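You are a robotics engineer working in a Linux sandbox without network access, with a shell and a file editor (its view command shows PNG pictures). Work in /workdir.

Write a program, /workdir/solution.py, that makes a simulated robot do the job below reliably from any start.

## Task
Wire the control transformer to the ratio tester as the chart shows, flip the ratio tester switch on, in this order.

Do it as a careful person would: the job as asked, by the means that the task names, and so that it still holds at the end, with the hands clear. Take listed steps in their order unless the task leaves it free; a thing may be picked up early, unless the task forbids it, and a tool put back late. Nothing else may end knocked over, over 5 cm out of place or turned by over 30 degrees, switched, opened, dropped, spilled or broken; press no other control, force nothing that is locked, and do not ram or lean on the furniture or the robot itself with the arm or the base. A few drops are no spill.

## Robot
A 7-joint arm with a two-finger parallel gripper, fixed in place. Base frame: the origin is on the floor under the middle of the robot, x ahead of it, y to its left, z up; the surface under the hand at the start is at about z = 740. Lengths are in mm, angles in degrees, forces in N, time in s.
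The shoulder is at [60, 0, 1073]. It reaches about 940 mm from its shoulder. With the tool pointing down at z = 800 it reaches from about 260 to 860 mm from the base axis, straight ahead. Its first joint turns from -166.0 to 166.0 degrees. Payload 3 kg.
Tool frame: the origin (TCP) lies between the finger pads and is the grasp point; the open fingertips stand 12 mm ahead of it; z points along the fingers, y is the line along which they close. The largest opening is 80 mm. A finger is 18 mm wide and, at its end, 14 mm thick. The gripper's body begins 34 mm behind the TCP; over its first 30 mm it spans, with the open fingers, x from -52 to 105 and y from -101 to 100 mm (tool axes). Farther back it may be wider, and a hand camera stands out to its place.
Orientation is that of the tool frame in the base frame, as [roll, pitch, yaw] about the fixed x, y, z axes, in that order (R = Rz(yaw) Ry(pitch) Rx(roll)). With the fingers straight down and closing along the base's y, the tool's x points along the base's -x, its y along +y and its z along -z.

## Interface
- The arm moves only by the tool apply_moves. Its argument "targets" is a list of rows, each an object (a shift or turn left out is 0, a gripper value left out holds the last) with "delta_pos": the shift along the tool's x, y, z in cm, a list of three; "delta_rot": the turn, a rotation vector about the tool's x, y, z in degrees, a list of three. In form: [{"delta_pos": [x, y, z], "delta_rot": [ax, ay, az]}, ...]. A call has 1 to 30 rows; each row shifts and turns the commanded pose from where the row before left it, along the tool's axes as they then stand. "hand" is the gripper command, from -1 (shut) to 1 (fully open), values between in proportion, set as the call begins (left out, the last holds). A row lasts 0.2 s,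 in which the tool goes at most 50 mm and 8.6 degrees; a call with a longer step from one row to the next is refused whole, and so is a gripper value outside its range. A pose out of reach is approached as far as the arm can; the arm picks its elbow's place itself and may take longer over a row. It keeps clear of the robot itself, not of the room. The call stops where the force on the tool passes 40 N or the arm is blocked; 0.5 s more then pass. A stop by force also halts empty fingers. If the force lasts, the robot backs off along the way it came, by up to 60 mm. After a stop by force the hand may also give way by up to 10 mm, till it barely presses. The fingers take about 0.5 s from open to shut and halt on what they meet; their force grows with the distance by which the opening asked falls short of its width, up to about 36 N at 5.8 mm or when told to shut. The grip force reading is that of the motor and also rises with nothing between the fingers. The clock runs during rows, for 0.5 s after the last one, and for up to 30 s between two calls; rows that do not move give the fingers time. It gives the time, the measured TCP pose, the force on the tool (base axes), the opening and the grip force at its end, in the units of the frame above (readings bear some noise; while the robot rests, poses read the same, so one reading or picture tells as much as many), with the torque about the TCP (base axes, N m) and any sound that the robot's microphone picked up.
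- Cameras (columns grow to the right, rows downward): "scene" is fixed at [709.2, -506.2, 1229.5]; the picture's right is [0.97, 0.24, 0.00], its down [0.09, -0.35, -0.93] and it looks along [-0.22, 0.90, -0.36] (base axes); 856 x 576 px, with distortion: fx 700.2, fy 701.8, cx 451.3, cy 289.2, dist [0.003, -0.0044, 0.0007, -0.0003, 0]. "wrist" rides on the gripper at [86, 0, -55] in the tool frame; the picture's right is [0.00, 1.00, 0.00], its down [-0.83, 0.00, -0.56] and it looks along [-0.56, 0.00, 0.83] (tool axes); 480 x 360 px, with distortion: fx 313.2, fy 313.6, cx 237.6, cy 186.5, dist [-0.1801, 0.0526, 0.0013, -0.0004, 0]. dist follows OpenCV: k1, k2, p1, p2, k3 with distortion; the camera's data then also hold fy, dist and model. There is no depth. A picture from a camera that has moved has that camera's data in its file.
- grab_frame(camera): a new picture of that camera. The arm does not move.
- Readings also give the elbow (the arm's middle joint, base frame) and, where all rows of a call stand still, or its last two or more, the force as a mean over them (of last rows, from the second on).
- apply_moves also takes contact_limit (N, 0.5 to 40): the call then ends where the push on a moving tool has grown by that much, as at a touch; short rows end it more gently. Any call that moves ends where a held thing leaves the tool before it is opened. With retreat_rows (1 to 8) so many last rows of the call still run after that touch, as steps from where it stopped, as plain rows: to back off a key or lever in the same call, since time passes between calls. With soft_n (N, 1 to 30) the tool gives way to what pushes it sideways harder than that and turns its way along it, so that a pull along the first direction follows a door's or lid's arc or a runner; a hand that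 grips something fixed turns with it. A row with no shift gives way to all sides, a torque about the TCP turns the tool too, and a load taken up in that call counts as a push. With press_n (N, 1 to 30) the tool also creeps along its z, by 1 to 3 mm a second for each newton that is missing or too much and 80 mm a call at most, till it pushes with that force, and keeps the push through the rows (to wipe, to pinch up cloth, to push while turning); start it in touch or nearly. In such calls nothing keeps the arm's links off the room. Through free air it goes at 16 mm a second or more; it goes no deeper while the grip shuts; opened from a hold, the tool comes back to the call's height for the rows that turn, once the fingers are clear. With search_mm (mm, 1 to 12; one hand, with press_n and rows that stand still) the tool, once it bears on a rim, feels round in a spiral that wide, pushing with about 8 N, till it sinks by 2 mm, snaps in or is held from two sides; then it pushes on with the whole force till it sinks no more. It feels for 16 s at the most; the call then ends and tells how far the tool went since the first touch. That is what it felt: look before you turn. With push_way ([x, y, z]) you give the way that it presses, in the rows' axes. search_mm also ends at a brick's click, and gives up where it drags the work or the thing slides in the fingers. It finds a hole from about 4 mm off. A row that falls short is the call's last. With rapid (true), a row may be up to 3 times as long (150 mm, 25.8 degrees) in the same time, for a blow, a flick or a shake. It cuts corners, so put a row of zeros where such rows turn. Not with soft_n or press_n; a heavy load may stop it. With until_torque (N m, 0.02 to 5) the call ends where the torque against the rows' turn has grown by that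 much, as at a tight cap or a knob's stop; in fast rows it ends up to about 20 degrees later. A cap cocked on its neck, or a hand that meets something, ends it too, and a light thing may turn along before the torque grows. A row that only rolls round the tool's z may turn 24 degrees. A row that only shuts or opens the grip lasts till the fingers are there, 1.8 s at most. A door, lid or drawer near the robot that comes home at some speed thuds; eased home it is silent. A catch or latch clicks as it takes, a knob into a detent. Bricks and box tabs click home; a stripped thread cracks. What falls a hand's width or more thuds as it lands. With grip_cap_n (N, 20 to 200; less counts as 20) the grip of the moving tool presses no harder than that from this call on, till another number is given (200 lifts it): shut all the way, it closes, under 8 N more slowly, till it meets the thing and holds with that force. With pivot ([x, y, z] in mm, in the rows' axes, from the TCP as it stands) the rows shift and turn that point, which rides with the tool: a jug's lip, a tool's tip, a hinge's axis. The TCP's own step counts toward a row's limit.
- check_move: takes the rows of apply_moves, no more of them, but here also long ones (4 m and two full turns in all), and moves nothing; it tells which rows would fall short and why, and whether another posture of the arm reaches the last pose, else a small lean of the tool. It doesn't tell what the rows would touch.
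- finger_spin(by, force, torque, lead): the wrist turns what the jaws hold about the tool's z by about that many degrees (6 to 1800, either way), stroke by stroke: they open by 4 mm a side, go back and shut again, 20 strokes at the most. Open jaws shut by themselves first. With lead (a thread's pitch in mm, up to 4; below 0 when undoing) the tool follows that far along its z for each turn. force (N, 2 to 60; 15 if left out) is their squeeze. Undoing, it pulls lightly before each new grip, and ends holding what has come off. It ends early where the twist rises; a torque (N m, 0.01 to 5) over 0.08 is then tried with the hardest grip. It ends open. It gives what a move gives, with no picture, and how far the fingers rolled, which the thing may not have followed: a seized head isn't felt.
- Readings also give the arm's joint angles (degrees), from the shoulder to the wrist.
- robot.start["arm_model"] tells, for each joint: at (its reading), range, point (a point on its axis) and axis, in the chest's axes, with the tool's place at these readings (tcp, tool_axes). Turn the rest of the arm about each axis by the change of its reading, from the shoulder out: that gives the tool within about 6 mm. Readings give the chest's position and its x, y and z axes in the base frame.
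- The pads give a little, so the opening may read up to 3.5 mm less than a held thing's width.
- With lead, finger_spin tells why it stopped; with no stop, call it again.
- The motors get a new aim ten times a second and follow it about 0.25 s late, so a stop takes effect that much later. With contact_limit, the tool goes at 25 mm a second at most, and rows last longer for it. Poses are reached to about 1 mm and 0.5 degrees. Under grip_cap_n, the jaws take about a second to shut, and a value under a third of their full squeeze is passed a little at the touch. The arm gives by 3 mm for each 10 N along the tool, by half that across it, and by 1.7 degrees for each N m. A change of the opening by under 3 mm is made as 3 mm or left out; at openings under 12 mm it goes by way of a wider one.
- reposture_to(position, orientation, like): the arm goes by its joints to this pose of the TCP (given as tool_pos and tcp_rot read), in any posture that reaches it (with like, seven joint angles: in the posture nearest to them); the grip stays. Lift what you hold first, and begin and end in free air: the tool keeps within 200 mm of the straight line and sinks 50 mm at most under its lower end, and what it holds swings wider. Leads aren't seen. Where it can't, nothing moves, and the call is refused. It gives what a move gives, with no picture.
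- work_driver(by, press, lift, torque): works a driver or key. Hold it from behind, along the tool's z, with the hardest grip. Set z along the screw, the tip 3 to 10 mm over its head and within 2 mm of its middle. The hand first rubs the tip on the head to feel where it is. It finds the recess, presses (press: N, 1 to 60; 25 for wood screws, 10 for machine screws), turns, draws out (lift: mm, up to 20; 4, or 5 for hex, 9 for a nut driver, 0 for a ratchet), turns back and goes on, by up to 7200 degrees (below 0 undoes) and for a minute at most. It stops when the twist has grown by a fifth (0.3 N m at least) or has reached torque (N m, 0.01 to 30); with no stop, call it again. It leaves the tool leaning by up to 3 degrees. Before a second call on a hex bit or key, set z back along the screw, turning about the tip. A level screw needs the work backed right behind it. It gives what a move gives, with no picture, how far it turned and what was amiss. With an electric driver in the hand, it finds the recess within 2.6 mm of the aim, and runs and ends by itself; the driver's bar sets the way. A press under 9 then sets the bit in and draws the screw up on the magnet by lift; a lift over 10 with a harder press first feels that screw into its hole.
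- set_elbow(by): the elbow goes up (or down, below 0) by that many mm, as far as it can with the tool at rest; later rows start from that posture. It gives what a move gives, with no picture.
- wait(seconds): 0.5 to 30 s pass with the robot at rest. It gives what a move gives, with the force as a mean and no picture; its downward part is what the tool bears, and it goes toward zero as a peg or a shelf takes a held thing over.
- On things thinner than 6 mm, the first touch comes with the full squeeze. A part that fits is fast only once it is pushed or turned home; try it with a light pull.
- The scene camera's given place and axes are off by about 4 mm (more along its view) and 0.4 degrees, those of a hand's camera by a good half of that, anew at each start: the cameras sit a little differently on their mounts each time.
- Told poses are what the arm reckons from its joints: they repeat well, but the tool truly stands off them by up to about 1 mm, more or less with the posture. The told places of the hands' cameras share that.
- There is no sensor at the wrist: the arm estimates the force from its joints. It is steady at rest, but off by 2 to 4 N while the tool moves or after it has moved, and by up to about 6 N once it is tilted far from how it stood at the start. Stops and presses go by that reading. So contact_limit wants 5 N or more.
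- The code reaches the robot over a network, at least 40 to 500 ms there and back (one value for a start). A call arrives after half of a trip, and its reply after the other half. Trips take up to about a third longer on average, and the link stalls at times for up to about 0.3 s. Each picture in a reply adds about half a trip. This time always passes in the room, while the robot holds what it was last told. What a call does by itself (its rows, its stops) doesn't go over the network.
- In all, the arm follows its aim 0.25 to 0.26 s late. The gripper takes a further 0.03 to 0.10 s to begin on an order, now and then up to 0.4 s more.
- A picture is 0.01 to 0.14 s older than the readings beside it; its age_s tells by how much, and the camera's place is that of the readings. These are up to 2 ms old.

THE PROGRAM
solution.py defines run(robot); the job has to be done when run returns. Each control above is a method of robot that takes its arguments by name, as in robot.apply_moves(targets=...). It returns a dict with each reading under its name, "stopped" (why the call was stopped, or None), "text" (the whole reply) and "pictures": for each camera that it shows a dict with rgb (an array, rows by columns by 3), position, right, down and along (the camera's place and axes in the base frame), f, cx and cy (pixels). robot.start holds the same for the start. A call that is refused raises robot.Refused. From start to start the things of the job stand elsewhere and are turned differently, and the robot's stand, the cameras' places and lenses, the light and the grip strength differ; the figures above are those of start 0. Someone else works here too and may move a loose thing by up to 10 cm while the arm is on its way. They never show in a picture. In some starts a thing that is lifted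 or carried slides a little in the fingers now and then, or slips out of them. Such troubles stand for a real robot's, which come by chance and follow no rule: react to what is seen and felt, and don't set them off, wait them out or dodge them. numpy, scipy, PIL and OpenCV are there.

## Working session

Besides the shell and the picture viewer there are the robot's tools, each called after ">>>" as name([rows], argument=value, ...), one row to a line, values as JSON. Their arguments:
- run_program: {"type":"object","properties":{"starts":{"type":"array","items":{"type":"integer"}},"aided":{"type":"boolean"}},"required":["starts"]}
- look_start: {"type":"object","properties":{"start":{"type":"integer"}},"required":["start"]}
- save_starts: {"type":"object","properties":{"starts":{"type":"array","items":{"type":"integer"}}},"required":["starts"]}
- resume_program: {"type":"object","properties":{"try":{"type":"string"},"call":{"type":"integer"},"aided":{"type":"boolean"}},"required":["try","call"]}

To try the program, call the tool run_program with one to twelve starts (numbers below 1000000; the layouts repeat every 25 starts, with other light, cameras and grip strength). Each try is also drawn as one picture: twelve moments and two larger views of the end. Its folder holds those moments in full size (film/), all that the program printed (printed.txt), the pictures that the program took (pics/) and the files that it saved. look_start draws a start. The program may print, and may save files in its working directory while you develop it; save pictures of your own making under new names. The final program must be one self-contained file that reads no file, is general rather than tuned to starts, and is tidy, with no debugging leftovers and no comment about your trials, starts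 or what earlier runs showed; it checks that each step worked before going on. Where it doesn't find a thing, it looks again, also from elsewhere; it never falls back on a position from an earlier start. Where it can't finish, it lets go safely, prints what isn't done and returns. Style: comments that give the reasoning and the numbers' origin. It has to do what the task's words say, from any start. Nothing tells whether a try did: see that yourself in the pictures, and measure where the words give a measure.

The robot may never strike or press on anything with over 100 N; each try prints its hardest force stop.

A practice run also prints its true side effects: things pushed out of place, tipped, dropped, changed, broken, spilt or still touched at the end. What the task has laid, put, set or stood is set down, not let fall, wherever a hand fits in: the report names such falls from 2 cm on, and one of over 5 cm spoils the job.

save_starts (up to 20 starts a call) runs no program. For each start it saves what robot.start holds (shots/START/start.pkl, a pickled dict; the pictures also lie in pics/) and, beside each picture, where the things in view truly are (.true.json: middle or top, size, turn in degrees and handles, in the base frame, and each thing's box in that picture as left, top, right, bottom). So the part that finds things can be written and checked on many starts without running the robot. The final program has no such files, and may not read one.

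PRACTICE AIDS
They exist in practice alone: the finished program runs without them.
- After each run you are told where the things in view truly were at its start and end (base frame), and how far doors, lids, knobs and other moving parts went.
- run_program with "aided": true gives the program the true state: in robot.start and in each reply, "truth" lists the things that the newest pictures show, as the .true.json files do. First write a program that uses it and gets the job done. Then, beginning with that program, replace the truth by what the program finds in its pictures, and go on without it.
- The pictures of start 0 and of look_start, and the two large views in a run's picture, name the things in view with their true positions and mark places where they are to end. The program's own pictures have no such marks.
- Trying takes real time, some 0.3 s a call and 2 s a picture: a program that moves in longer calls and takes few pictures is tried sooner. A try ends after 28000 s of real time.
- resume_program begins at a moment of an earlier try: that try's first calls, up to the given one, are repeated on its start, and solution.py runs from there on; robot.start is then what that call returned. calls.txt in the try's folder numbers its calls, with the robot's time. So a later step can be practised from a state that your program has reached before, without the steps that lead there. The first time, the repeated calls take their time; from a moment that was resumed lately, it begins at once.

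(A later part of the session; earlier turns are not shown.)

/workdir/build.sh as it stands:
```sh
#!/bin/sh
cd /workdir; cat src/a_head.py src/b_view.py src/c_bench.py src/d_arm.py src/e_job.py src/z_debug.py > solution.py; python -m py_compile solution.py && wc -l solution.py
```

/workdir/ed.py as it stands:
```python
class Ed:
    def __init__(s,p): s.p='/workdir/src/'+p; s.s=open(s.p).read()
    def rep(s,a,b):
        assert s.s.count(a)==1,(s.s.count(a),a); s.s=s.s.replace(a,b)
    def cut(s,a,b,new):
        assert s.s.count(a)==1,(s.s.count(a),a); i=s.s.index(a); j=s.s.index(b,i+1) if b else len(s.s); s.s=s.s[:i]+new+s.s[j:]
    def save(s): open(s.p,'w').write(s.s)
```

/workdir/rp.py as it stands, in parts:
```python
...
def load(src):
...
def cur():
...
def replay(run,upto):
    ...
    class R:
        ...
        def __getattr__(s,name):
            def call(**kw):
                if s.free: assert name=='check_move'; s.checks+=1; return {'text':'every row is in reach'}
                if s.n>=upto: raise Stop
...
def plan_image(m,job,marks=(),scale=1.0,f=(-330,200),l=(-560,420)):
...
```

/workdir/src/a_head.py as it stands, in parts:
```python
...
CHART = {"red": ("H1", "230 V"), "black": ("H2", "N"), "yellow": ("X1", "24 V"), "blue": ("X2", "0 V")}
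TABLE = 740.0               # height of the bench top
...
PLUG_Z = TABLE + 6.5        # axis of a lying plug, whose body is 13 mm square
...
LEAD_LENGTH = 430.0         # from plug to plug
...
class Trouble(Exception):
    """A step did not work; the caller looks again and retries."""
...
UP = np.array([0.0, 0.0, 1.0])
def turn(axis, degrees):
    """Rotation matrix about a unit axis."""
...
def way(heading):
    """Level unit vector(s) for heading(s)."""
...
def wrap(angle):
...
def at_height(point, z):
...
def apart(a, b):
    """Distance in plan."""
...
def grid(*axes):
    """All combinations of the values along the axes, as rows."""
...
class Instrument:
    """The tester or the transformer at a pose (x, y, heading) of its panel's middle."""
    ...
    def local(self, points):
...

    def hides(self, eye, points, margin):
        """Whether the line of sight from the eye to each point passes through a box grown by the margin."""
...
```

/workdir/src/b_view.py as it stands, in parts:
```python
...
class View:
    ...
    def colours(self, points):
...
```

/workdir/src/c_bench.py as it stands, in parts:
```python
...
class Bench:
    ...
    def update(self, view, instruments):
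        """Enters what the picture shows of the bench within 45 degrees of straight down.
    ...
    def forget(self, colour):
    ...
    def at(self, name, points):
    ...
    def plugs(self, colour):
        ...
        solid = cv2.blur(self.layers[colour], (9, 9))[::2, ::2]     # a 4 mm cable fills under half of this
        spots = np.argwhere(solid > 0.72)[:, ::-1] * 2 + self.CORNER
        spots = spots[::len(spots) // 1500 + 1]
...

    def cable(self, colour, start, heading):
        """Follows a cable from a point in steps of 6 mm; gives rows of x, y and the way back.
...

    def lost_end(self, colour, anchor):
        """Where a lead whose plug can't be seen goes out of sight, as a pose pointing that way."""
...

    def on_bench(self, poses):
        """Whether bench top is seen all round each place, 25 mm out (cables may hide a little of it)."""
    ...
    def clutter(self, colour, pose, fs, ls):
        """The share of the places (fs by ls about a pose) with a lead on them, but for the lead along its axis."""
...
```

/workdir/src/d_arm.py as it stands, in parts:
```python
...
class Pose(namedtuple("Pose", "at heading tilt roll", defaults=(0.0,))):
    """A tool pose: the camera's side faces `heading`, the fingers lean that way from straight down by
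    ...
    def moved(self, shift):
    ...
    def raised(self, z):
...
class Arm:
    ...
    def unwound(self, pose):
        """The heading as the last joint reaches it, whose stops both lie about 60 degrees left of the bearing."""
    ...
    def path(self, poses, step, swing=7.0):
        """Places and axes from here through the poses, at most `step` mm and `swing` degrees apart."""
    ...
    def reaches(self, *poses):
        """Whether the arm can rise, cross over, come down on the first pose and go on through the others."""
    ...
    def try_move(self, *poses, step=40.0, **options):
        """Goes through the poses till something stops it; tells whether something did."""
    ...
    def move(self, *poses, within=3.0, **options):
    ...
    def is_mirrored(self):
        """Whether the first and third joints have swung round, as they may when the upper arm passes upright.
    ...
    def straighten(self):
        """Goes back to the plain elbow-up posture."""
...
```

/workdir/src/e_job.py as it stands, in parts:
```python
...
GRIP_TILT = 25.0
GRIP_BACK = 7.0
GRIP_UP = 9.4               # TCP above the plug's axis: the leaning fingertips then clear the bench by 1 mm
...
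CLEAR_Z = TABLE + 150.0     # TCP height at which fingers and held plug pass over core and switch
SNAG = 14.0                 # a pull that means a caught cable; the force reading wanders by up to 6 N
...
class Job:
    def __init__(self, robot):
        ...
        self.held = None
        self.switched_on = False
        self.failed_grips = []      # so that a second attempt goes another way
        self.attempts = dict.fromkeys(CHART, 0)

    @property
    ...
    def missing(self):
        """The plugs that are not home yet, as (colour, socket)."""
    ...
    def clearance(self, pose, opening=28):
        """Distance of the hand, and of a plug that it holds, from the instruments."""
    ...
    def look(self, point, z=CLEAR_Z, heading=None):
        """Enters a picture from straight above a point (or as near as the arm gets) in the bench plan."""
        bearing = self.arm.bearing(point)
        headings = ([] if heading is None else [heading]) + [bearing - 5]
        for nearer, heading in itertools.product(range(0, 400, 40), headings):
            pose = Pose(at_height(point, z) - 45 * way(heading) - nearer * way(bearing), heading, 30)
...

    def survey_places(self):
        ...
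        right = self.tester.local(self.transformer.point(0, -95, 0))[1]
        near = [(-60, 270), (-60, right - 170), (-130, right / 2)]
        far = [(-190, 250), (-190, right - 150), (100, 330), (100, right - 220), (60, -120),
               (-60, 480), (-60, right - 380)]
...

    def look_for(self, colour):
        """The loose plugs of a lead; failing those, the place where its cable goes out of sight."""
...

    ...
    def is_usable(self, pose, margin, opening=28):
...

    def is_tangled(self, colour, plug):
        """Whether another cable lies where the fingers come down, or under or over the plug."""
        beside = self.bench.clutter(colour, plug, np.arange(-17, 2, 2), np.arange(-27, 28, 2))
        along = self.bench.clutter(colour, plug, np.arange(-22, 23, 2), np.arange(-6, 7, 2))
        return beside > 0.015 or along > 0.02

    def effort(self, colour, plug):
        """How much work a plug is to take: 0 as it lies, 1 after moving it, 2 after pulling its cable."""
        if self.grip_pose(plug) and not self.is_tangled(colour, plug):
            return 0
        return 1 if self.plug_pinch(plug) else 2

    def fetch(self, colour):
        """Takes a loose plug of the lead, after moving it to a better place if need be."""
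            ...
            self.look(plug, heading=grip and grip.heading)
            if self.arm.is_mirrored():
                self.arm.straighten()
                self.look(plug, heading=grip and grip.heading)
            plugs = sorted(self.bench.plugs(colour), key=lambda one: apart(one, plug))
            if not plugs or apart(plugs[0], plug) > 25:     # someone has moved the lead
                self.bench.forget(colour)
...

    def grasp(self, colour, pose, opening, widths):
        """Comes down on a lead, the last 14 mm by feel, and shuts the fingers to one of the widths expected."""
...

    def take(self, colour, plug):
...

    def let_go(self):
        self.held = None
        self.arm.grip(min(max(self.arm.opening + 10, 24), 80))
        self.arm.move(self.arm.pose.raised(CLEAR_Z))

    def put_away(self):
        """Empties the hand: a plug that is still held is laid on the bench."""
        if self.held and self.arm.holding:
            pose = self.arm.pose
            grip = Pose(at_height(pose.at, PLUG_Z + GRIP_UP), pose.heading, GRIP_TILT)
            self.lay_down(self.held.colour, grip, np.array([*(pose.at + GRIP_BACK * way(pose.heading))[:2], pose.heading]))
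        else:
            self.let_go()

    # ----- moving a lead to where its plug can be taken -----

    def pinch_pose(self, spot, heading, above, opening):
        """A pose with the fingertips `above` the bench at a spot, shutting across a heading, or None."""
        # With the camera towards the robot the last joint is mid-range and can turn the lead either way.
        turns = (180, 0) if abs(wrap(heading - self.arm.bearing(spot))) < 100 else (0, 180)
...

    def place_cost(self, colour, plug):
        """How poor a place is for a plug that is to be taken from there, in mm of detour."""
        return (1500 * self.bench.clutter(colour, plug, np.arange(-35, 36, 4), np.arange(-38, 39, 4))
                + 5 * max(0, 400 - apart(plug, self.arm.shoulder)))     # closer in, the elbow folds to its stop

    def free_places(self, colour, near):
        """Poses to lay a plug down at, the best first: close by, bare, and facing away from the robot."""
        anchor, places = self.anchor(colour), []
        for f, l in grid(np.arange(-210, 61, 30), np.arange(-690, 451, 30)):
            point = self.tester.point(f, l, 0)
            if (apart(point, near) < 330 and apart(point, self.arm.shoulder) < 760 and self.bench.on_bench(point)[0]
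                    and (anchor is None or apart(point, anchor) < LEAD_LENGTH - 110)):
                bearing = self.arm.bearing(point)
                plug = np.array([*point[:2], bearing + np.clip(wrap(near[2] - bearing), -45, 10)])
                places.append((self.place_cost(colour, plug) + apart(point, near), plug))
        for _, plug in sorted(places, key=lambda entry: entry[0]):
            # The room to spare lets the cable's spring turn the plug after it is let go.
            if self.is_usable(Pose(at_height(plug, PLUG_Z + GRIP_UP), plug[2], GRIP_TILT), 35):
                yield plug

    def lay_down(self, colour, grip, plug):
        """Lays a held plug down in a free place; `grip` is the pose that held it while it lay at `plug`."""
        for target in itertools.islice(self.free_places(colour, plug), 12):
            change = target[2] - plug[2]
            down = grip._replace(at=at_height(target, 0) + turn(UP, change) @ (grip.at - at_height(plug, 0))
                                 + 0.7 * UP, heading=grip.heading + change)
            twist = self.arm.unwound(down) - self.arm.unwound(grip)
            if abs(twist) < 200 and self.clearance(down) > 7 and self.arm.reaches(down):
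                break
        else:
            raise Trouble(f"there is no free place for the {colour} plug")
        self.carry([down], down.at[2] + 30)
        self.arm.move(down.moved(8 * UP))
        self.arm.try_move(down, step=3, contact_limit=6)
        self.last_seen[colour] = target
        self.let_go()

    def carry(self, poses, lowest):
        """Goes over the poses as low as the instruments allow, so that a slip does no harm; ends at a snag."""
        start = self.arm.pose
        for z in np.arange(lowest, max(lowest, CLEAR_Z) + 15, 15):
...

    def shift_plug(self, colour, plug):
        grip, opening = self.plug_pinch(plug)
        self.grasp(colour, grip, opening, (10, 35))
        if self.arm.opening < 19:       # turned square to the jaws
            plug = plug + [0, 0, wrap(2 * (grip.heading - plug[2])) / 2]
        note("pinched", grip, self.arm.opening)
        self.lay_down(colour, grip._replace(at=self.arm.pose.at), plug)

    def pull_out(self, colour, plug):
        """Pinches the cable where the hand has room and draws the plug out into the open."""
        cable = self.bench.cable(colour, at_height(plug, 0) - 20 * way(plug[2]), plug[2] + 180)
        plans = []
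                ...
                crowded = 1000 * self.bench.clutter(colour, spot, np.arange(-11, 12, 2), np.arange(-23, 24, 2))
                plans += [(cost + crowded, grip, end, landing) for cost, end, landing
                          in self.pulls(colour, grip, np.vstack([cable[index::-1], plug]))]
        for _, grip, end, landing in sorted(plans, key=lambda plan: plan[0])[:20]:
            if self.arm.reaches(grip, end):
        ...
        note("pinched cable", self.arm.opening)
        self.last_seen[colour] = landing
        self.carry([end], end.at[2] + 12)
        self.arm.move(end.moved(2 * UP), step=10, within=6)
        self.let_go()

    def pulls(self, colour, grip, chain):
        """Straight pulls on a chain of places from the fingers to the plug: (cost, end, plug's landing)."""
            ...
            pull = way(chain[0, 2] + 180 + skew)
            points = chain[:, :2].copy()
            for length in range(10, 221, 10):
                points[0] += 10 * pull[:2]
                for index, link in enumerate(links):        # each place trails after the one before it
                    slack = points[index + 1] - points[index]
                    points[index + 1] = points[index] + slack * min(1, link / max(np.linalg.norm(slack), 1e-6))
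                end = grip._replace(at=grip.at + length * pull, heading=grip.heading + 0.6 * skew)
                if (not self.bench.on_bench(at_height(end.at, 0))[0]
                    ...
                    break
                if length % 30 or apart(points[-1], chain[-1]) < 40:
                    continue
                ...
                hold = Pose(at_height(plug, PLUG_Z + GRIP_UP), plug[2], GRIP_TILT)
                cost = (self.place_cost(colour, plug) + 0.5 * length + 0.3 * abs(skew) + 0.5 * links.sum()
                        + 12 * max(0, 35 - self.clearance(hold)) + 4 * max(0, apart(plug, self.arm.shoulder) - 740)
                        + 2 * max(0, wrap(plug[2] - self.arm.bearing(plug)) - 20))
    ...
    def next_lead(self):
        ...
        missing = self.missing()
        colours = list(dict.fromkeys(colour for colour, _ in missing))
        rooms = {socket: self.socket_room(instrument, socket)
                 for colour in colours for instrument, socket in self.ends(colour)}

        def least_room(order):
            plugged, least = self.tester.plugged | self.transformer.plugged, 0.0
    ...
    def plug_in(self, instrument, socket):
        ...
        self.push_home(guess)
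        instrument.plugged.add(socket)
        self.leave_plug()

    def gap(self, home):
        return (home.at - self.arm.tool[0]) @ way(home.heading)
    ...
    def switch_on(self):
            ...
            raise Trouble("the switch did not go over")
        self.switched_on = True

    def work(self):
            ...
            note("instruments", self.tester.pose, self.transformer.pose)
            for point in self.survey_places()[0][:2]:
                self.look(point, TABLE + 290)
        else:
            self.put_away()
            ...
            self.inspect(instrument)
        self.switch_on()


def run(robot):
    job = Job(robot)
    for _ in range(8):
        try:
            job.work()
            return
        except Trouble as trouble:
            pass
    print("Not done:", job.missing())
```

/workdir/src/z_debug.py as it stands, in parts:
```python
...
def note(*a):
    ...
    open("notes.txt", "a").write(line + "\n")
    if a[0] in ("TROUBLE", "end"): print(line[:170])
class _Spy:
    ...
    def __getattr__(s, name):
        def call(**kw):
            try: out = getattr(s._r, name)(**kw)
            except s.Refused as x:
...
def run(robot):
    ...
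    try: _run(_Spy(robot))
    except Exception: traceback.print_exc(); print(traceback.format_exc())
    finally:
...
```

View /workdir/v/p.png

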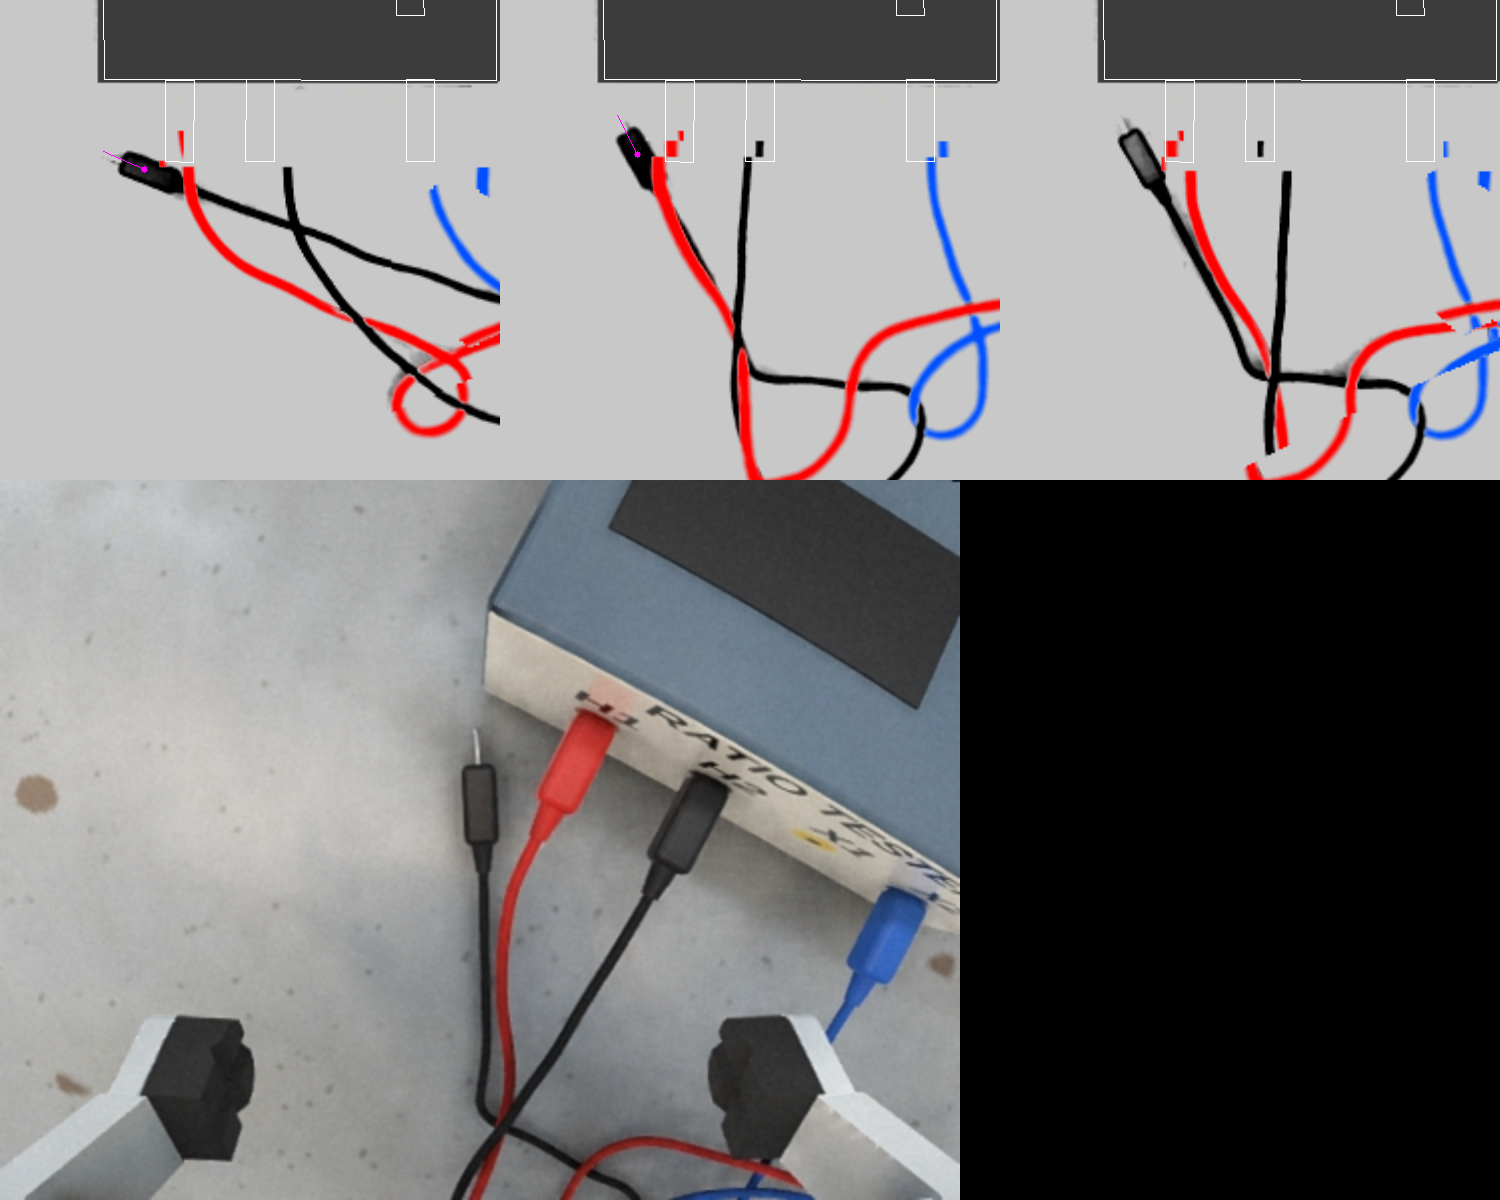

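```bash
cd /workdir && cp -r src src_016 && cat > e1.py <<'EOF'
from ed import Ed
e=Ed('c_bench.py')
e.rep("np.argwhere(solid > 0.72)","np.argwhere(solid > 0.55)")
e.rep('''    def lost_end(self, colour, anchor):''','''    def cable_of(self, colour, plug):
        return self.cable(colour, at_height(plug, 0) - 20 * way(plug[2]), plug[2] + 180)

    def crossings(self, colour, cable):
        """Where a cable meets other leads and may be hooked in them: (place, cable's length up to there)."""
        around = cable[:, None] + grid((-4, 0, 4), (-4, 0, 4), [0])
        met = np.any([(self.at(name, around) > 0.7).any(1) for name in CHART if name != colour], 0)
        return [(cable[index], 6.0 * index + 6) for index in np.flatnonzero(met)]

    def lost_end(self, colour, anchor):''')
e.save()

e=Ed('e_job.py')
e.rep('''        self.switched_on = False
        self.failed_grips = []      # so that a second attempt goes another way
''','''        self.failed_grips = []      # so that a second attempt goes another way
        self.landings = []          # likewise: where the plug in work has been moved to so far
''')
e.rep("        self.switched_on = True\n","")
e.rep('''        bearing = self.arm.bearing(point)
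        headings = ([] if heading is None else [heading]) + [bearing - 5]
''','''        if self.arm.is_mirrored():
            self.arm.straighten()
        bearing = self.arm.bearing(point)
        headings = ([] if heading is None else [heading]) + [bearing - 5]
''')
e.cut('''    def is_tangled(self''','''    def effort(self''','''    def is_tangled(self, colour, plug):
        """Whether another cable lies where the fingers come down, or under or over the plug.

        If two moves have not freed it, the fingertips may rest on a cable as long as none is between them.
        """
        reach = 27 if len(self.landings) < 2 else 15
        beside = self.bench.clutter(colour, plug, np.arange(-17, 2, 2), np.arange(-reach, reach + 1, 2))
        along = self.bench.clutter(colour, plug, np.arange(-22, 23, 2), np.arange(-6, 7, 2))
        return beside > 0.015 or along > 0.02

''')
e.cut('''    def fetch(self, colour):''','''    def grasp(self''','''    def look_closely(self, colour, plug):
        """The lead's loose plugs after a close look at one of them, that one first; none if it isn't there."""
        grip = self.grip_pose(plug)
        self.last_seen[colour] = plug
        # Gloss, shade or an inserted plug may hide it from one side.
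        for heading in (grip and grip.heading, self.arm.bearing(plug) - 70):
            self.look(plug, heading=heading)
            if self.arm.is_mirrored():      # the grip is to be planned from the plain posture
                self.look(plug, heading=heading)
            plugs = sorted(self.bench.plugs(colour), key=lambda one: apart(one, plug))
            if plugs and apart(plugs[0], plug) < 25:
                return plugs
        return []

    def fetch(self, colour):
        """Takes a loose plug of the lead, after moving it to a better place if need be."""
        unconfirmed = []
        for _ in range(8):
            plugs = self.look_for(colour)
            if not plugs:
                anchor = self.anchor(colour)
                end = self.bench.lost_end(colour, self.tester.pose if anchor is None else anchor)
                if end is None:
                    raise Trouble(f"no loose {colour} plug was found")
                self.pull_out(colour, end)
                continue
            plug = min(plugs, key=lambda one: (self.effort(colour, one), apart(one, self.tester.pose)))
            if self.effort(colour, plug):       # the lead will be moved, so it matters where the others lie
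                self.look((at_height(plug, 0) + self.front) / 2, TABLE + 290)
            plugs = self.look_closely(colour, plug)
            if not plugs:
                note("unconfirmed", colour, plug)
                if any(apart(plug, other) < 15 for other in unconfirmed):
                    self.pull_out(colour, plug)     # still there from afar, so it lies half hidden
                else:
                    unconfirmed.append(plug)
                    self.bench.forget(colour)       # someone may have moved the lead
                continue
            plug, effort = plugs[0], self.effort(colour, plugs[0])
            note("fetch", colour, plug, effort)
            if len(plugs) > 1:
                self.last_seen[colour] = plugs[1]
            if effort == 0:
                return self.take(colour, plug)
            if effort == 1:
                self.shift_plug(colour, plug)
            else:
                self.pull_out(colour, plug)
        raise Trouble(f"the {colour} plug could not be taken")

''')
e.cut('''    def let_go(self):''','''    # ----- moving a lead''','''    def let_go(self):
        """Opens and rises by feel; if a cable comes along on the fingers, they shake it off by opening wide."""
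        self.held = None
        self.arm.grip(min(max(self.arm.opening + 10, 24), 80))
        if self.arm.try_move(self.arm.pose.raised(TABLE + 90), contact_limit=SNAG):
            note("caught on rising", self.arm.reading["ft_force"])
            self.arm.grip(min(self.arm.opening + 20, 80))
        self.arm.move(self.arm.pose.raised(CLEAR_Z), within=10)

    def put_away(self):
        """Empties the hand: a plug that is still held is laid on the bench."""
        if self.held and self.arm.holding:
            pose = self.arm.pose
            plug = np.array([*(pose.at + GRIP_BACK * way(pose.heading))[:2], pose.heading])
            self.lay_down(self.held.colour, Pose(at_height(pose.at, PLUG_Z + GRIP_UP), pose.heading, GRIP_TILT), plug)
        else:
            self.let_go()

''')
e.cut('''    def place_cost(self''','''    def carry(self''','''    def place_cost(self, colour, plug):
        """How poor a place is for a plug that is to be taken from there, in mm of detour."""
        return (1500 * self.bench.clutter(colour, plug, np.arange(-35, 36, 4), np.arange(-38, 39, 4))
                + 200 * (self.bench.clutter(colour, plug, np.arange(-22, 23, 3), np.arange(-30, 31, 3)) > 0.005)
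                + 5 * max(0, 400 - apart(plug, self.arm.shoulder))      # closer in, the elbow folds to its stop
                + sum(4 * max(0, 110 - apart(plug, earlier)) for earlier in self.landings))

    def free_places(self, colour, near, crossings):
        """Poses to lay a plug down at, the best first: close by, bare, and facing away from the robot.

        Where its cable is hooked in another, that would draw it back from any place beyond the slack.
        """
        anchor, places = self.anchor(colour), []
        for f, l in grid(np.arange(-250, 61, 20), np.arange(-690, 451, 20)):
            point = self.tester.point(f, l, 0)
            if (apart(point, near) < 330 and apart(point, self.arm.shoulder) < 760 and self.bench.on_bench(point)[0]
                    and (anchor is None or apart(point, anchor) < LEAD_LENGTH - 110)):
                bearing = self.arm.bearing(point)
                plug = np.array([*point[:2], bearing + np.clip(wrap(near[2] - bearing), -45, 10)])
                tail = point - 20 * way(plug[2])
                drag = max([0] + [apart(tail, spot) - length for spot, length in crossings])
                places.append((self.place_cost(colour, plug) + apart(point, near) + 2 * drag, plug))
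        for _, plug in sorted(places, key=lambda entry: entry[0]):
            # The room to spare lets the cable's spring turn the plug after it is let go.
            if self.is_usable(Pose(at_height(plug, PLUG_Z + GRIP_UP), plug[2], GRIP_TILT), 30):
                yield plug

    def lay_down(self, colour, grip, plug, crossings=()):
        """Lays a held plug down in a free place; `grip` is the pose that held it while it lay at `plug`."""
        for target in itertools.islice(self.free_places(colour, plug, crossings), 12):
            change = target[2] - plug[2]
            down = grip._replace(at=at_height(target, 0) + turn(UP, change) @ (grip.at - at_height(plug, 0))
                                 + 0.7 * UP, heading=grip.heading + change)
            twist = self.arm.unwound(down) - self.arm.unwound(grip)
            if abs(twist) < 200 and self.clearance(down) > 7 and self.arm.reaches(down):
                break
        else:
            raise Trouble(f"there is no free place for the {colour} plug")
        note("lay down", target)
        self.landings.append(target)
        self.carry([down], down.at[2] + 30)
        self.arm.move(down.moved(8 * UP))
        self.arm.try_move(down, step=3, contact_limit=6)
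        self.last_seen[colour] = target
        self.let_go()

''')
e.rep('''        grip, opening = self.plug_pinch(plug)
''','''        grip, opening = self.plug_pinch(plug)
        crossings = self.bench.crossings(colour, self.bench.cable_of(colour, plug))
''')
e.rep("grip._replace(at=self.arm.pose.at), plug)","grip._replace(at=self.arm.pose.at), plug, crossings)")
e.rep("cable = self.bench.cable(colour, at_height(plug, 0) - 20 * way(plug[2]), plug[2] + 180)","cable = self.bench.cable_of(colour, plug)")
e.rep('''                plans += [(cost + crowded, grip, end, landing) for cost, end, landing
                          in self.pulls(colour, grip, np.vstack([cable[index::-1], plug]))]
''','''                crossings = self.bench.crossings(colour, cable[index + 1:])
                plans += [(cost + crowded, grip, end, landing) for cost, end, landing
                          in self.pulls(colour, grip, np.vstack([cable[index::-1], plug]), crossings)]
''')
e.rep('''        self.last_seen[colour] = landing
''','''        self.last_seen[colour] = landing
        self.landings.append(landing)
''')
e.rep("def pulls(self, colour, grip, chain):","def pulls(self, colour, grip, chain, crossings):")
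e.rep('''                cost = (self.place_cost(colour, plug) + 0.5 * length + 0.3 * abs(skew) + 0.5 * links.sum()
''','''                drag = max([0] + [apart(end.at, spot) - slack for spot, slack in crossings])
                cost = (self.place_cost(colour, plug) + 0.5 * length + 0.3 * abs(skew) + 0.5 * links.sum() + drag
''')
e.rep('''                    slack = points[index + 1] - points[index]
                    points[index + 1] = points[index] + slack * min(1, link / max(np.linalg.norm(slack), 1e-6))
''','''                    span = points[index + 1] - points[index]
                    points[index + 1] = points[index] + span * min(1, link / max(np.linalg.norm(span), 1e-6))
''')
e.rep('''        instrument.plugged.add(socket)
        self.leave_plug()
''','''        instrument.plugged.add(socket)
        self.landings, self.failed_grips = [], []
        self.leave_plug()
''')
e.save()
EOF
python e1.py && cat build.sh && cat > t22.py <<'EOF'
from rp import *
import sys
def state(run,n):
    f=f'v/st_{run}_{n}.pkl'
    if not os.path.exists(f):
        m,job,L=replay(run,n)
        d=dict(arm={k:v for k,v in job.arm.__dict__.items() if k!='robot'},bench=job.bench.__dict__,ins=[(i.pose,i.plugged) for i in job.instruments],last=job.last_seen,start=job.arm.robot.start)
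        pickle.dump(d,open(f,'wb'))
    d=pickle.load(open(f,'rb')); m=cur()
    class R:
        class Refused(Exception): pass
        start=d['start']
        def check_move(s,**kw): return {'text':'every row is in reach'}
    j=m.Job(R()); j.arm.__dict__.update(d['arm']); j.bench.__dict__.update(d['bench']); j.last_seen=d['last']
    j.tester,j.transformer=[m.Instrument(mod,p) for mod,(p,_) in zip((m.TESTER,m.TRANSFORMER),d['ins'])]
    j.tester.plugged,j.transformer.plugged=[set(p) for _,p in d['ins']]
    return m,j
if __name__=='__main__':
    state(sys.argv[1],int(sys.argv[2]))
EOF
(python t22.py 016_start7 270 & python t22.py 016_start7 427 & python t22.py 016_start3 87 & python t22.py 016_start3 199 & python t22.py 016_start3 612 & python t22.py 016_start3 644 & wait); nproc; ls -la v/*.pkl
```

```text
#!/bin/sh
cd /workdir; cat src/a_head.py src/b_view.py src/c_bench.py src/d_arm.py src/e_job.py src/z_debug.py > solution.py; python -m py_compile solution.py && wc -l solution.py
2
-rw-r--r-- 1 agent agent 100566878 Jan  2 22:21 v/st_016_start3_199.pkl
-rw-r--r-- 1 agent agent 100567170 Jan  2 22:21 v/st_016_start3_612.pkl
-rw-r--r-- 1 agent agent 100567164 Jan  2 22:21 v/st_016_start3_644.pkl
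-rw-r--r-- 1 agent agent 100566883 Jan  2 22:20 v/st_016_start3_87.pkl
-rw-r--r-- 1 agent agent 100567379 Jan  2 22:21 v/st_016_start7_270.pkl
-rw-r--r-- 1 agent agent 100567375 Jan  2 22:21 v/st_016_start7_427.pkl
```

```bash
cd /workdir && cat > t23.py <<'EOF'
from t22 import *
import time,itertools
ims=[]
for run,n,col in (('016_start7',270,'yellow'),('016_start7',427,'yellow'),('016_start3',87,'blue'),('016_start3',199,'blue'),('016_start3',612,'black'),('016_start3',644,'black')):
    m,j=state(run,n); t=time.time(); pl=j.bench.plugs(col); plug=pl[0]
    cr=j.bench.crossings(col,j.bench.cable_of(col,plug)); marks=[(p[:2],(0,160,0)) for p,_ in cr]
    print(run,n,pl,j.effort(col,plug),len(cr),time.time()-t)
    if j.effort(col,plug)==1:
        for k in range(4):
            t=time.time(); p=next(j.free_places(col,plug,cr)); j.landings.append(p); marks.append((p,(255,0,60*k))); print('  ',p,time.time()-t)
    else:
        class Done(Exception): pass
        def grasp(c,g,*a): raise Done
        j.grasp=grasp
        def note(tag,g,e,l): marks.extend([(g.at[:2],(0,255,255)),(e.at[:2],(255,255,0)),(l,(255,0,255))]); j.landings.append(l); print('  ',g,e,l)
        m.note=note
        for k in range(3):
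            t=time.time()
            try: j.pull_out(col,plug)
            except Done: print(time.time()-t)
    ims.append(plan_image(m,j,marks,0.7))
cv2.imwrite('v/p.png',np.vstack([np.hstack(ims[i:i+2]) for i in (0,2,4)]))
EOF
python t23.py
```

```text
016_start7 270 [array([571.5, 229.2, 336. ])] 1 8 0.09927606582641602
   [436.5 187.4 -18.6] 0.17717981338500977
   [521.6 102.8 -24. ] 0.1904597282409668
   [634.6 159.7 -24. ] 0.18720459938049316
   [422.2 258.1  -9.5] 0.18569421768188477
016_start7 427 [array([530.2, 193. , 302. ])] 1 13 0.08712172508239746
   [436.5 187.4 -18.6] 0.16922903060913086
   [407.9 300.4  -4.2] 0.18137764930725098
   [521.6 102.8 -32.5] 0.19527983665466309
   [634.6 159.7 -29.5] 0.19002556800842285
016_start3 87 [array([584.8, 404.8,  11. ])] 1 3 0.04846000671386719
   [519.4 475.   11. ] 0.13016343116760254
   [479.6 314.9  11. ] 0.13360261917114258
   [419.5 434.8  11. ] 0.13019299507141113
   [359.6 354.7  11. ] 0.13307404518127441
016_start3 199 [array([529.5, 465. ,  43. ])] 1 7 0.044189453125
   [479.4 474.9  43. ] 0.11407756805419922
   [399.5 394.8  43. ] 0.11452746391296387
   [479.6 314.9  43. ] 0.1191263198852539
   [599.4 475.1  43. ] 0.1199500560760498
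016_start3 612 [array([544.8, 303. ,  66. ])] 2 19 0.10697436332702637
   Pose(at=array([503.4, 194.8, 755.1]), heading=np.float64(401.0), tilt=28, roll=0.0) Pose(at=array([329.3, 312.2, 755.1]), heading=np.float64(341.0), tilt=28, roll=0.0) [427.2 250.3 -26.8]
0.4336404800415039
   Pose(at=array([497.1, 177.9, 754.2]), heading=np.float64(406.0), tilt=15, roll=0.0) Pose(at=array([349.8, 149.3, 754.2]), heading=np.float64(370.0), tilt=15, roll=0.0) [475.9 189.3  35. ]
0.43169713020324707
   Pose(at=array([503.4, 194.8, 755.1]), heading=np.float64(401.0), tilt=28, roll=0.0) Pose(at=array([329.3, 312.2, 755.1]), heading=np.float64(341.0), tilt=28, roll=0.0) [427.2 250.3 -26.8]
0.43167662620544434Traceback (most recent call last):
  File "/workdir/t23.py", line 5, in <module>
    m,j=state(run,n); t=time.time(); pl=j.bench.plugs(col); plug=pl[0]
                                                                 ~~^^^
IndexError: list index out of range
```

View /workdir/v/p.png

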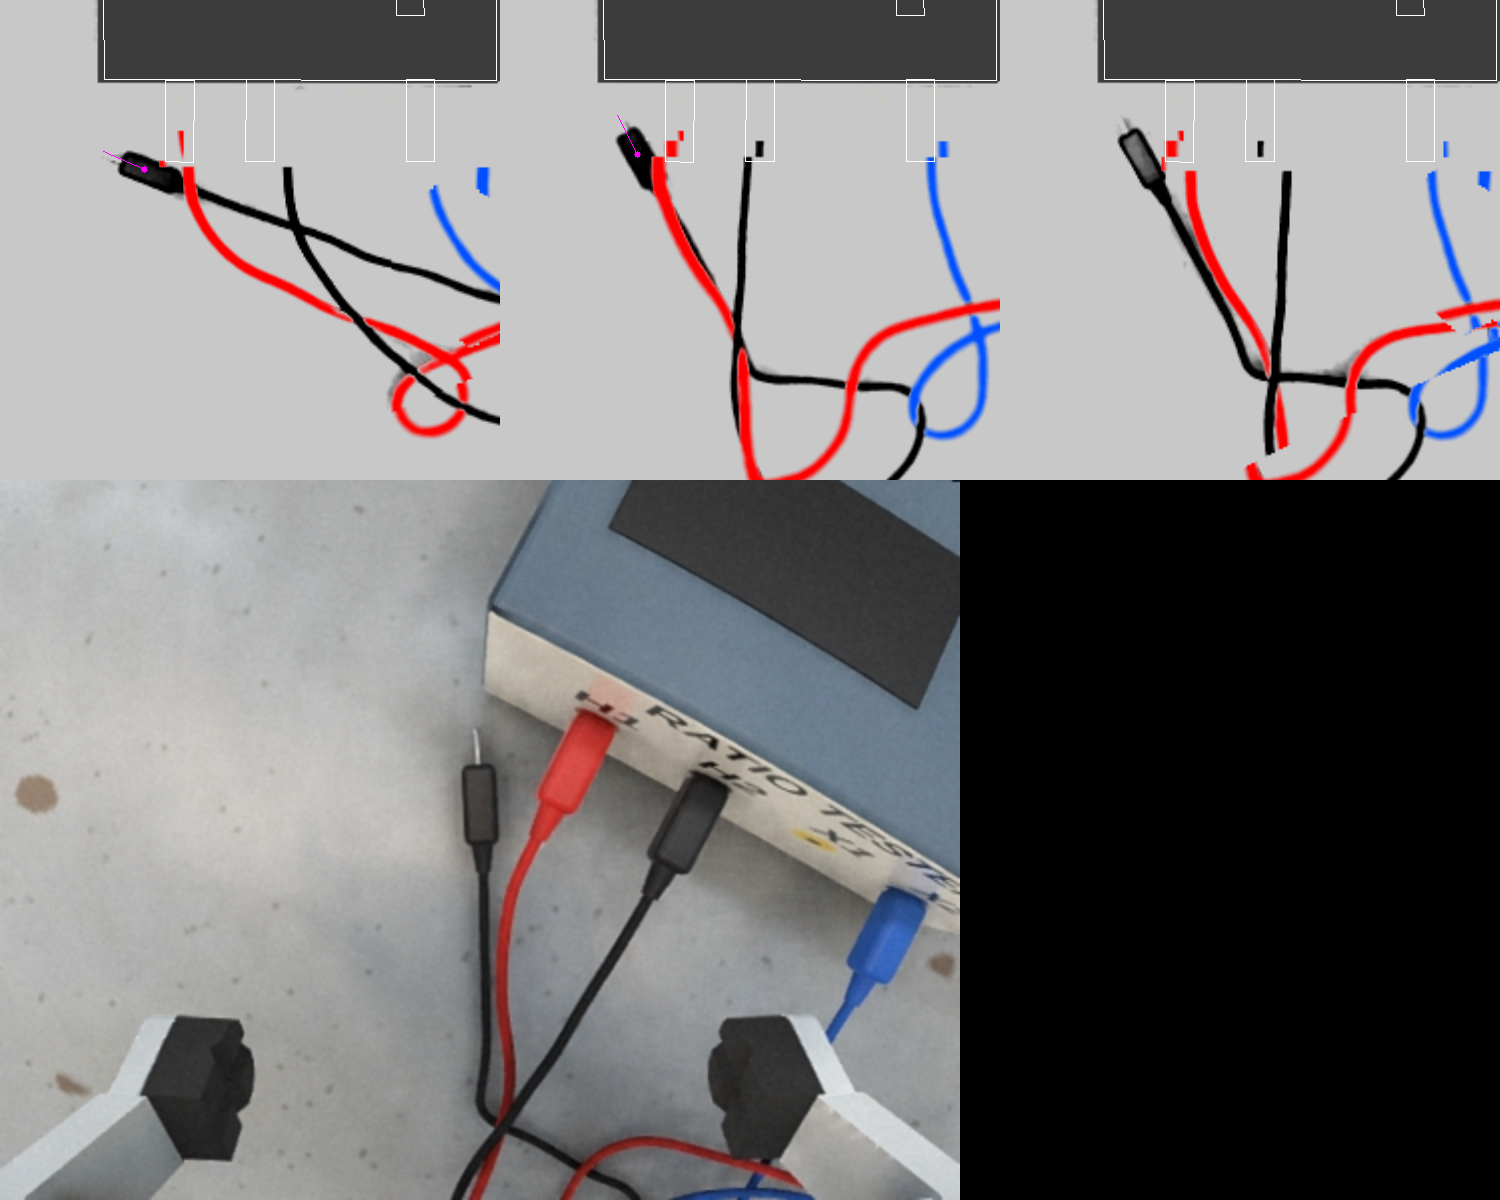

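```bash
cd /workdir && cat > e2.py <<'EOF'
from ed import Ed
e=Ed('a_head.py')
e.rep('''    def hides(self, eye''','''    def overhangs(self, point, sockets):
        """Whether cables from these sockets would hang over a place; they reach the bench 150 mm out."""
        f, l, _ = self.local(at_height(point, 0))
        return any(-150 < f < 0 and abs(l - self.sockets[socket]) < 35 for socket in sockets)

    def hides(self, eye''')
e.save()
e=Ed('e_job.py')
e.rep('''        near = [(-60, 270), (-60, right - 170), (-130, right / 2)]
''','''        near = [(-60, 270), (-110, 0), (-110, right + 95), (-60, right - 170)]
''')
e.rep('''    def look_for(self, colour):''','''    def survey(self):
        """Renews the plan beside and before the instruments, as a lead that is moved drags others along."""
        places = self.survey_places()[0]
        if apart(places[-1], self.arm.pose.at) < apart(places[0], self.arm.pose.at):
            places.reverse()
        for point in places:
            self.look(point, TABLE + 290)

    def look_for(self, colour):''')
e.rep('''            plug = min(plugs, key=lambda one: (self.effort(colour, one), apart(one, self.tester.pose)))
''','''            # A plug that lies before a socket goes first, as it may soon be covered.
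            plug = min(plugs, key=lambda one: (self.effort(colour, one) - 1.5 * self.is_before_socket(one),
                                               apart(one, self.tester.pose)))
''')
e.rep('''    def effort(self, colour''','''    def is_before_socket(self, plug):
        return any(instrument.overhangs(plug, instrument.sockets) for instrument in self.instruments)

    def effort(self, colour''')
e.rep('''            points = chain[:, :2].copy()
''','''            points, swept = chain[:, :2].copy(), 0.0
''')
e.rep('''                if length % 30 or apart''','''                # Going sideways under hanging cables, the fingers would catch them.
                swept += sum(10 * abs(pull @ way(one.heading + 90)) for one in self.instruments
                             if one.overhangs(end.at, one.plugged))
                if length % 30 or apart''')
e.rep('''                cost = (self.place_cost(colour, plug) + 0.5 * length + 0.3 * abs(skew) + 0.5 * links.sum() + drag
''','''                cost = (self.place_cost(colour, plug) + 0.5 * (length + links.sum()) + 0.3 * abs(skew)
                        + drag + 5 * swept
''')
e.rep('''            for point in self.survey_places()[0][:2]:
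                self.look(point, TABLE + 290)
''','')
e.rep('''        colours = list(dict.fromkeys(colour for colour, _ in missing))
''','''        colours = list(dict.fromkeys(colour for colour, _ in missing))
        if len(colours) == 1:
            return colours[0]
        self.survey()
''')
e.cut('''def run(robot):''',None,'''def run(robot):
    """Works till the job is done, or till twelve setbacks in a row have brought no further plug home."""
    job = Job(robot)
    fewest, setbacks = len(job.missing()), 0
    while setbacks < 12:
        try:
            job.work()
            print("Done: all four leads are connected and the tester is switched on.")
            return
        except Trouble as trouble:
            print(f"Trying again: {trouble}.")
        setbacks = 1 if len(job.missing()) < fewest else setbacks + 1
        fewest = min(fewest, len(job.missing()))
    job.give_up()
''')
e.rep('''        self.switch_on()

''','''        self.switch_on()

    def give_up(self):
        """Empties the hand, takes it clear and tells what is left."""
        for step in (self.put_away, self.let_go):
            try:
                step()
                break
            except Trouble as trouble:
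                print(f"While letting go, {trouble}.")
        left = [f"the {colour} lead is not in socket {socket}" for colour, socket in self.missing()]
        print("Not done: " + "; ".join(left + ["the tester is not switched on"]) + ".")

''')
e.save()
EOF
python e2.py && sed -i "s/,('016_start3',644,'black'))/,('016_start3',641,'black'))/" t23.py && python t23.py
```

```text
016_start7 270 [array([571.5, 229.2, 336. ])] 1 8 0.11808347702026367
   [436.5 187.4 -18.6] 0.1740727424621582
   [521.6 102.8 -24. ] 0.18480753898620605
   [634.6 159.7 -24. ] 0.1758573055267334
   [422.2 258.1  -9.5] 0.17670083045959473
016_start7 427 [array([530.2, 193. , 302. ])] 1 13 0.07987523078918457
   [436.5 187.4 -18.6] 0.16434097290039062
   [407.9 300.4  -4.2] 0.1714918613433838
   [521.6 102.8 -32.5] 0.18647408485412598
   [634.6 159.7 -29.5] 0.18328213691711426
016_start3 87 [array([584.8, 404.8,  11. ])] 1 3 0.04758739471435547
   [519.4 475.   11. ] 0.1231234073638916
   [479.6 314.9  11. ] 0.12985444068908691
   [419.5 434.8  11. ] 0.12421870231628418
   [359.6 354.7  11. ] 0.12833499908447266
016_start3 199 [array([529.5, 465. ,  43. ])] 1 7 0.04252266883850098
   [479.4 474.9  43. ] 0.11108183860778809
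   [399.5 394.8  43. ] 0.11149239540100098
   [479.6 314.9  43. ] 0.11673498153686523
   [599.4 475.1  43. ] 0.11339259147644043
016_start3 612 [array([544.8, 303. ,  66. ])] 2 19 0.09996366500854492
   Pose(at=array([503.4, 194.8, 755.1]), heading=np.float64(401.0), tilt=28, roll=0.0) Pose(at=array([329.3, 312.2, 755.1]), heading=np.float64(341.0), tilt=28, roll=0.0) [427.2 250.3 -26.8]
0.43659281730651855
   Pose(at=array([497.1, 177.9, 754.2]), heading=np.float64(406.0), tilt=15, roll=0.0) Pose(at=array([349.8, 149.3, 754.2]), heading=np.float64(370.0), tilt=15, roll=0.0) [475.9 189.3  35. ]
0.4377412796020508
   Pose(at=array([503.4, 194.8, 755.1]), heading=np.float64(401.0), tilt=28, roll=0.0) Pose(at=array([329.3, 312.2, 755.1]), heading=np.float64(341.0), tilt=28, roll=0.0) [427.2 250.3 -26.8]
0.4386167526245117
016_start3 641 [array([552.2, 306.2,  27. ])] 2 34 0.08179211616516113
   Pose(at=array([515. , 283.2, 754.2]), heading=np.float64(547.0), tilt=-15, roll=0.0) Pose(at=array([366.4, 304. , 754.2]), heading=np.float64(523.0), tilt=-15, roll=0.0) [410.  298.2  -7.3]
0.2521946430206299
   Pose(at=array([515. , 283.2, 754.2]), heading=np.float64(547.0), tilt=-15, roll=0.0) Pose(at=array([481.3, 366.6, 754.2]), heading=np.float64(487.0), tilt=-15, roll=0.0) [503.5 329.1 -53.4]
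0.24788904190063477
   Pose(at=array([515. , 283.2, 754.2]), heading=np.float64(547.0), tilt=-15, roll=0.0) Pose(at=array([436.3, 477.9, 754.2]), heading=np.float64(487.0), tilt=-15, roll=0.0) [452.9 437.2 -67.7]
0.23941540718078613
```

View /workdir/v/p.png

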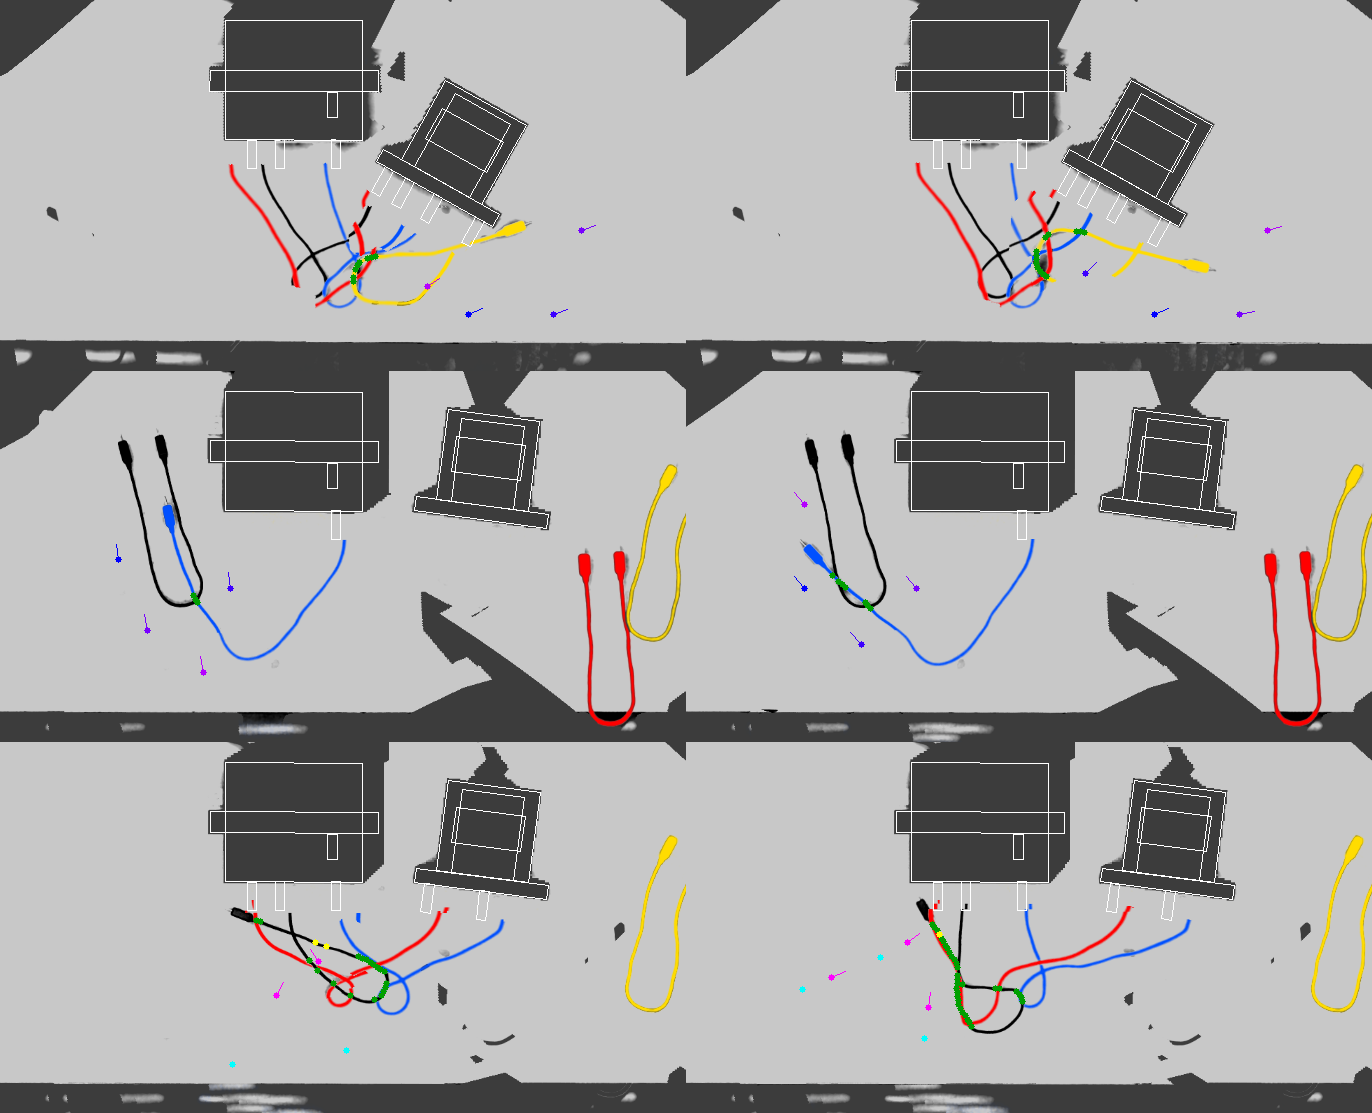

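```bash
cd /workdir && python - <<'EOF'
from ed import Ed
e=Ed('e_job.py'); e.rep("drag + 5 * swept","drag + 12 * swept"); e.save()
e=Ed('z_debug.py')
e.rep("            try: out = getattr(s._r, name)(**kw)","            if _R['t'] > 1700: raise SystemError('time cap')\n            try: out = getattr(s._r, name)(**kw)")
e.rep('''    if a[0] in ("TROUBLE", "end"): print(line[:170])''','''    if a[0] in ("end",): print(line[:170])''')
e.rep("except Exception: traceback.print_exc(); print(traceback.format_exc())","except Exception: print(traceback.format_exc()[-500:])")
e.save()
EOF
rm v/st_*.pkl; ./build.sh
```

```text
1551 solution.py
```

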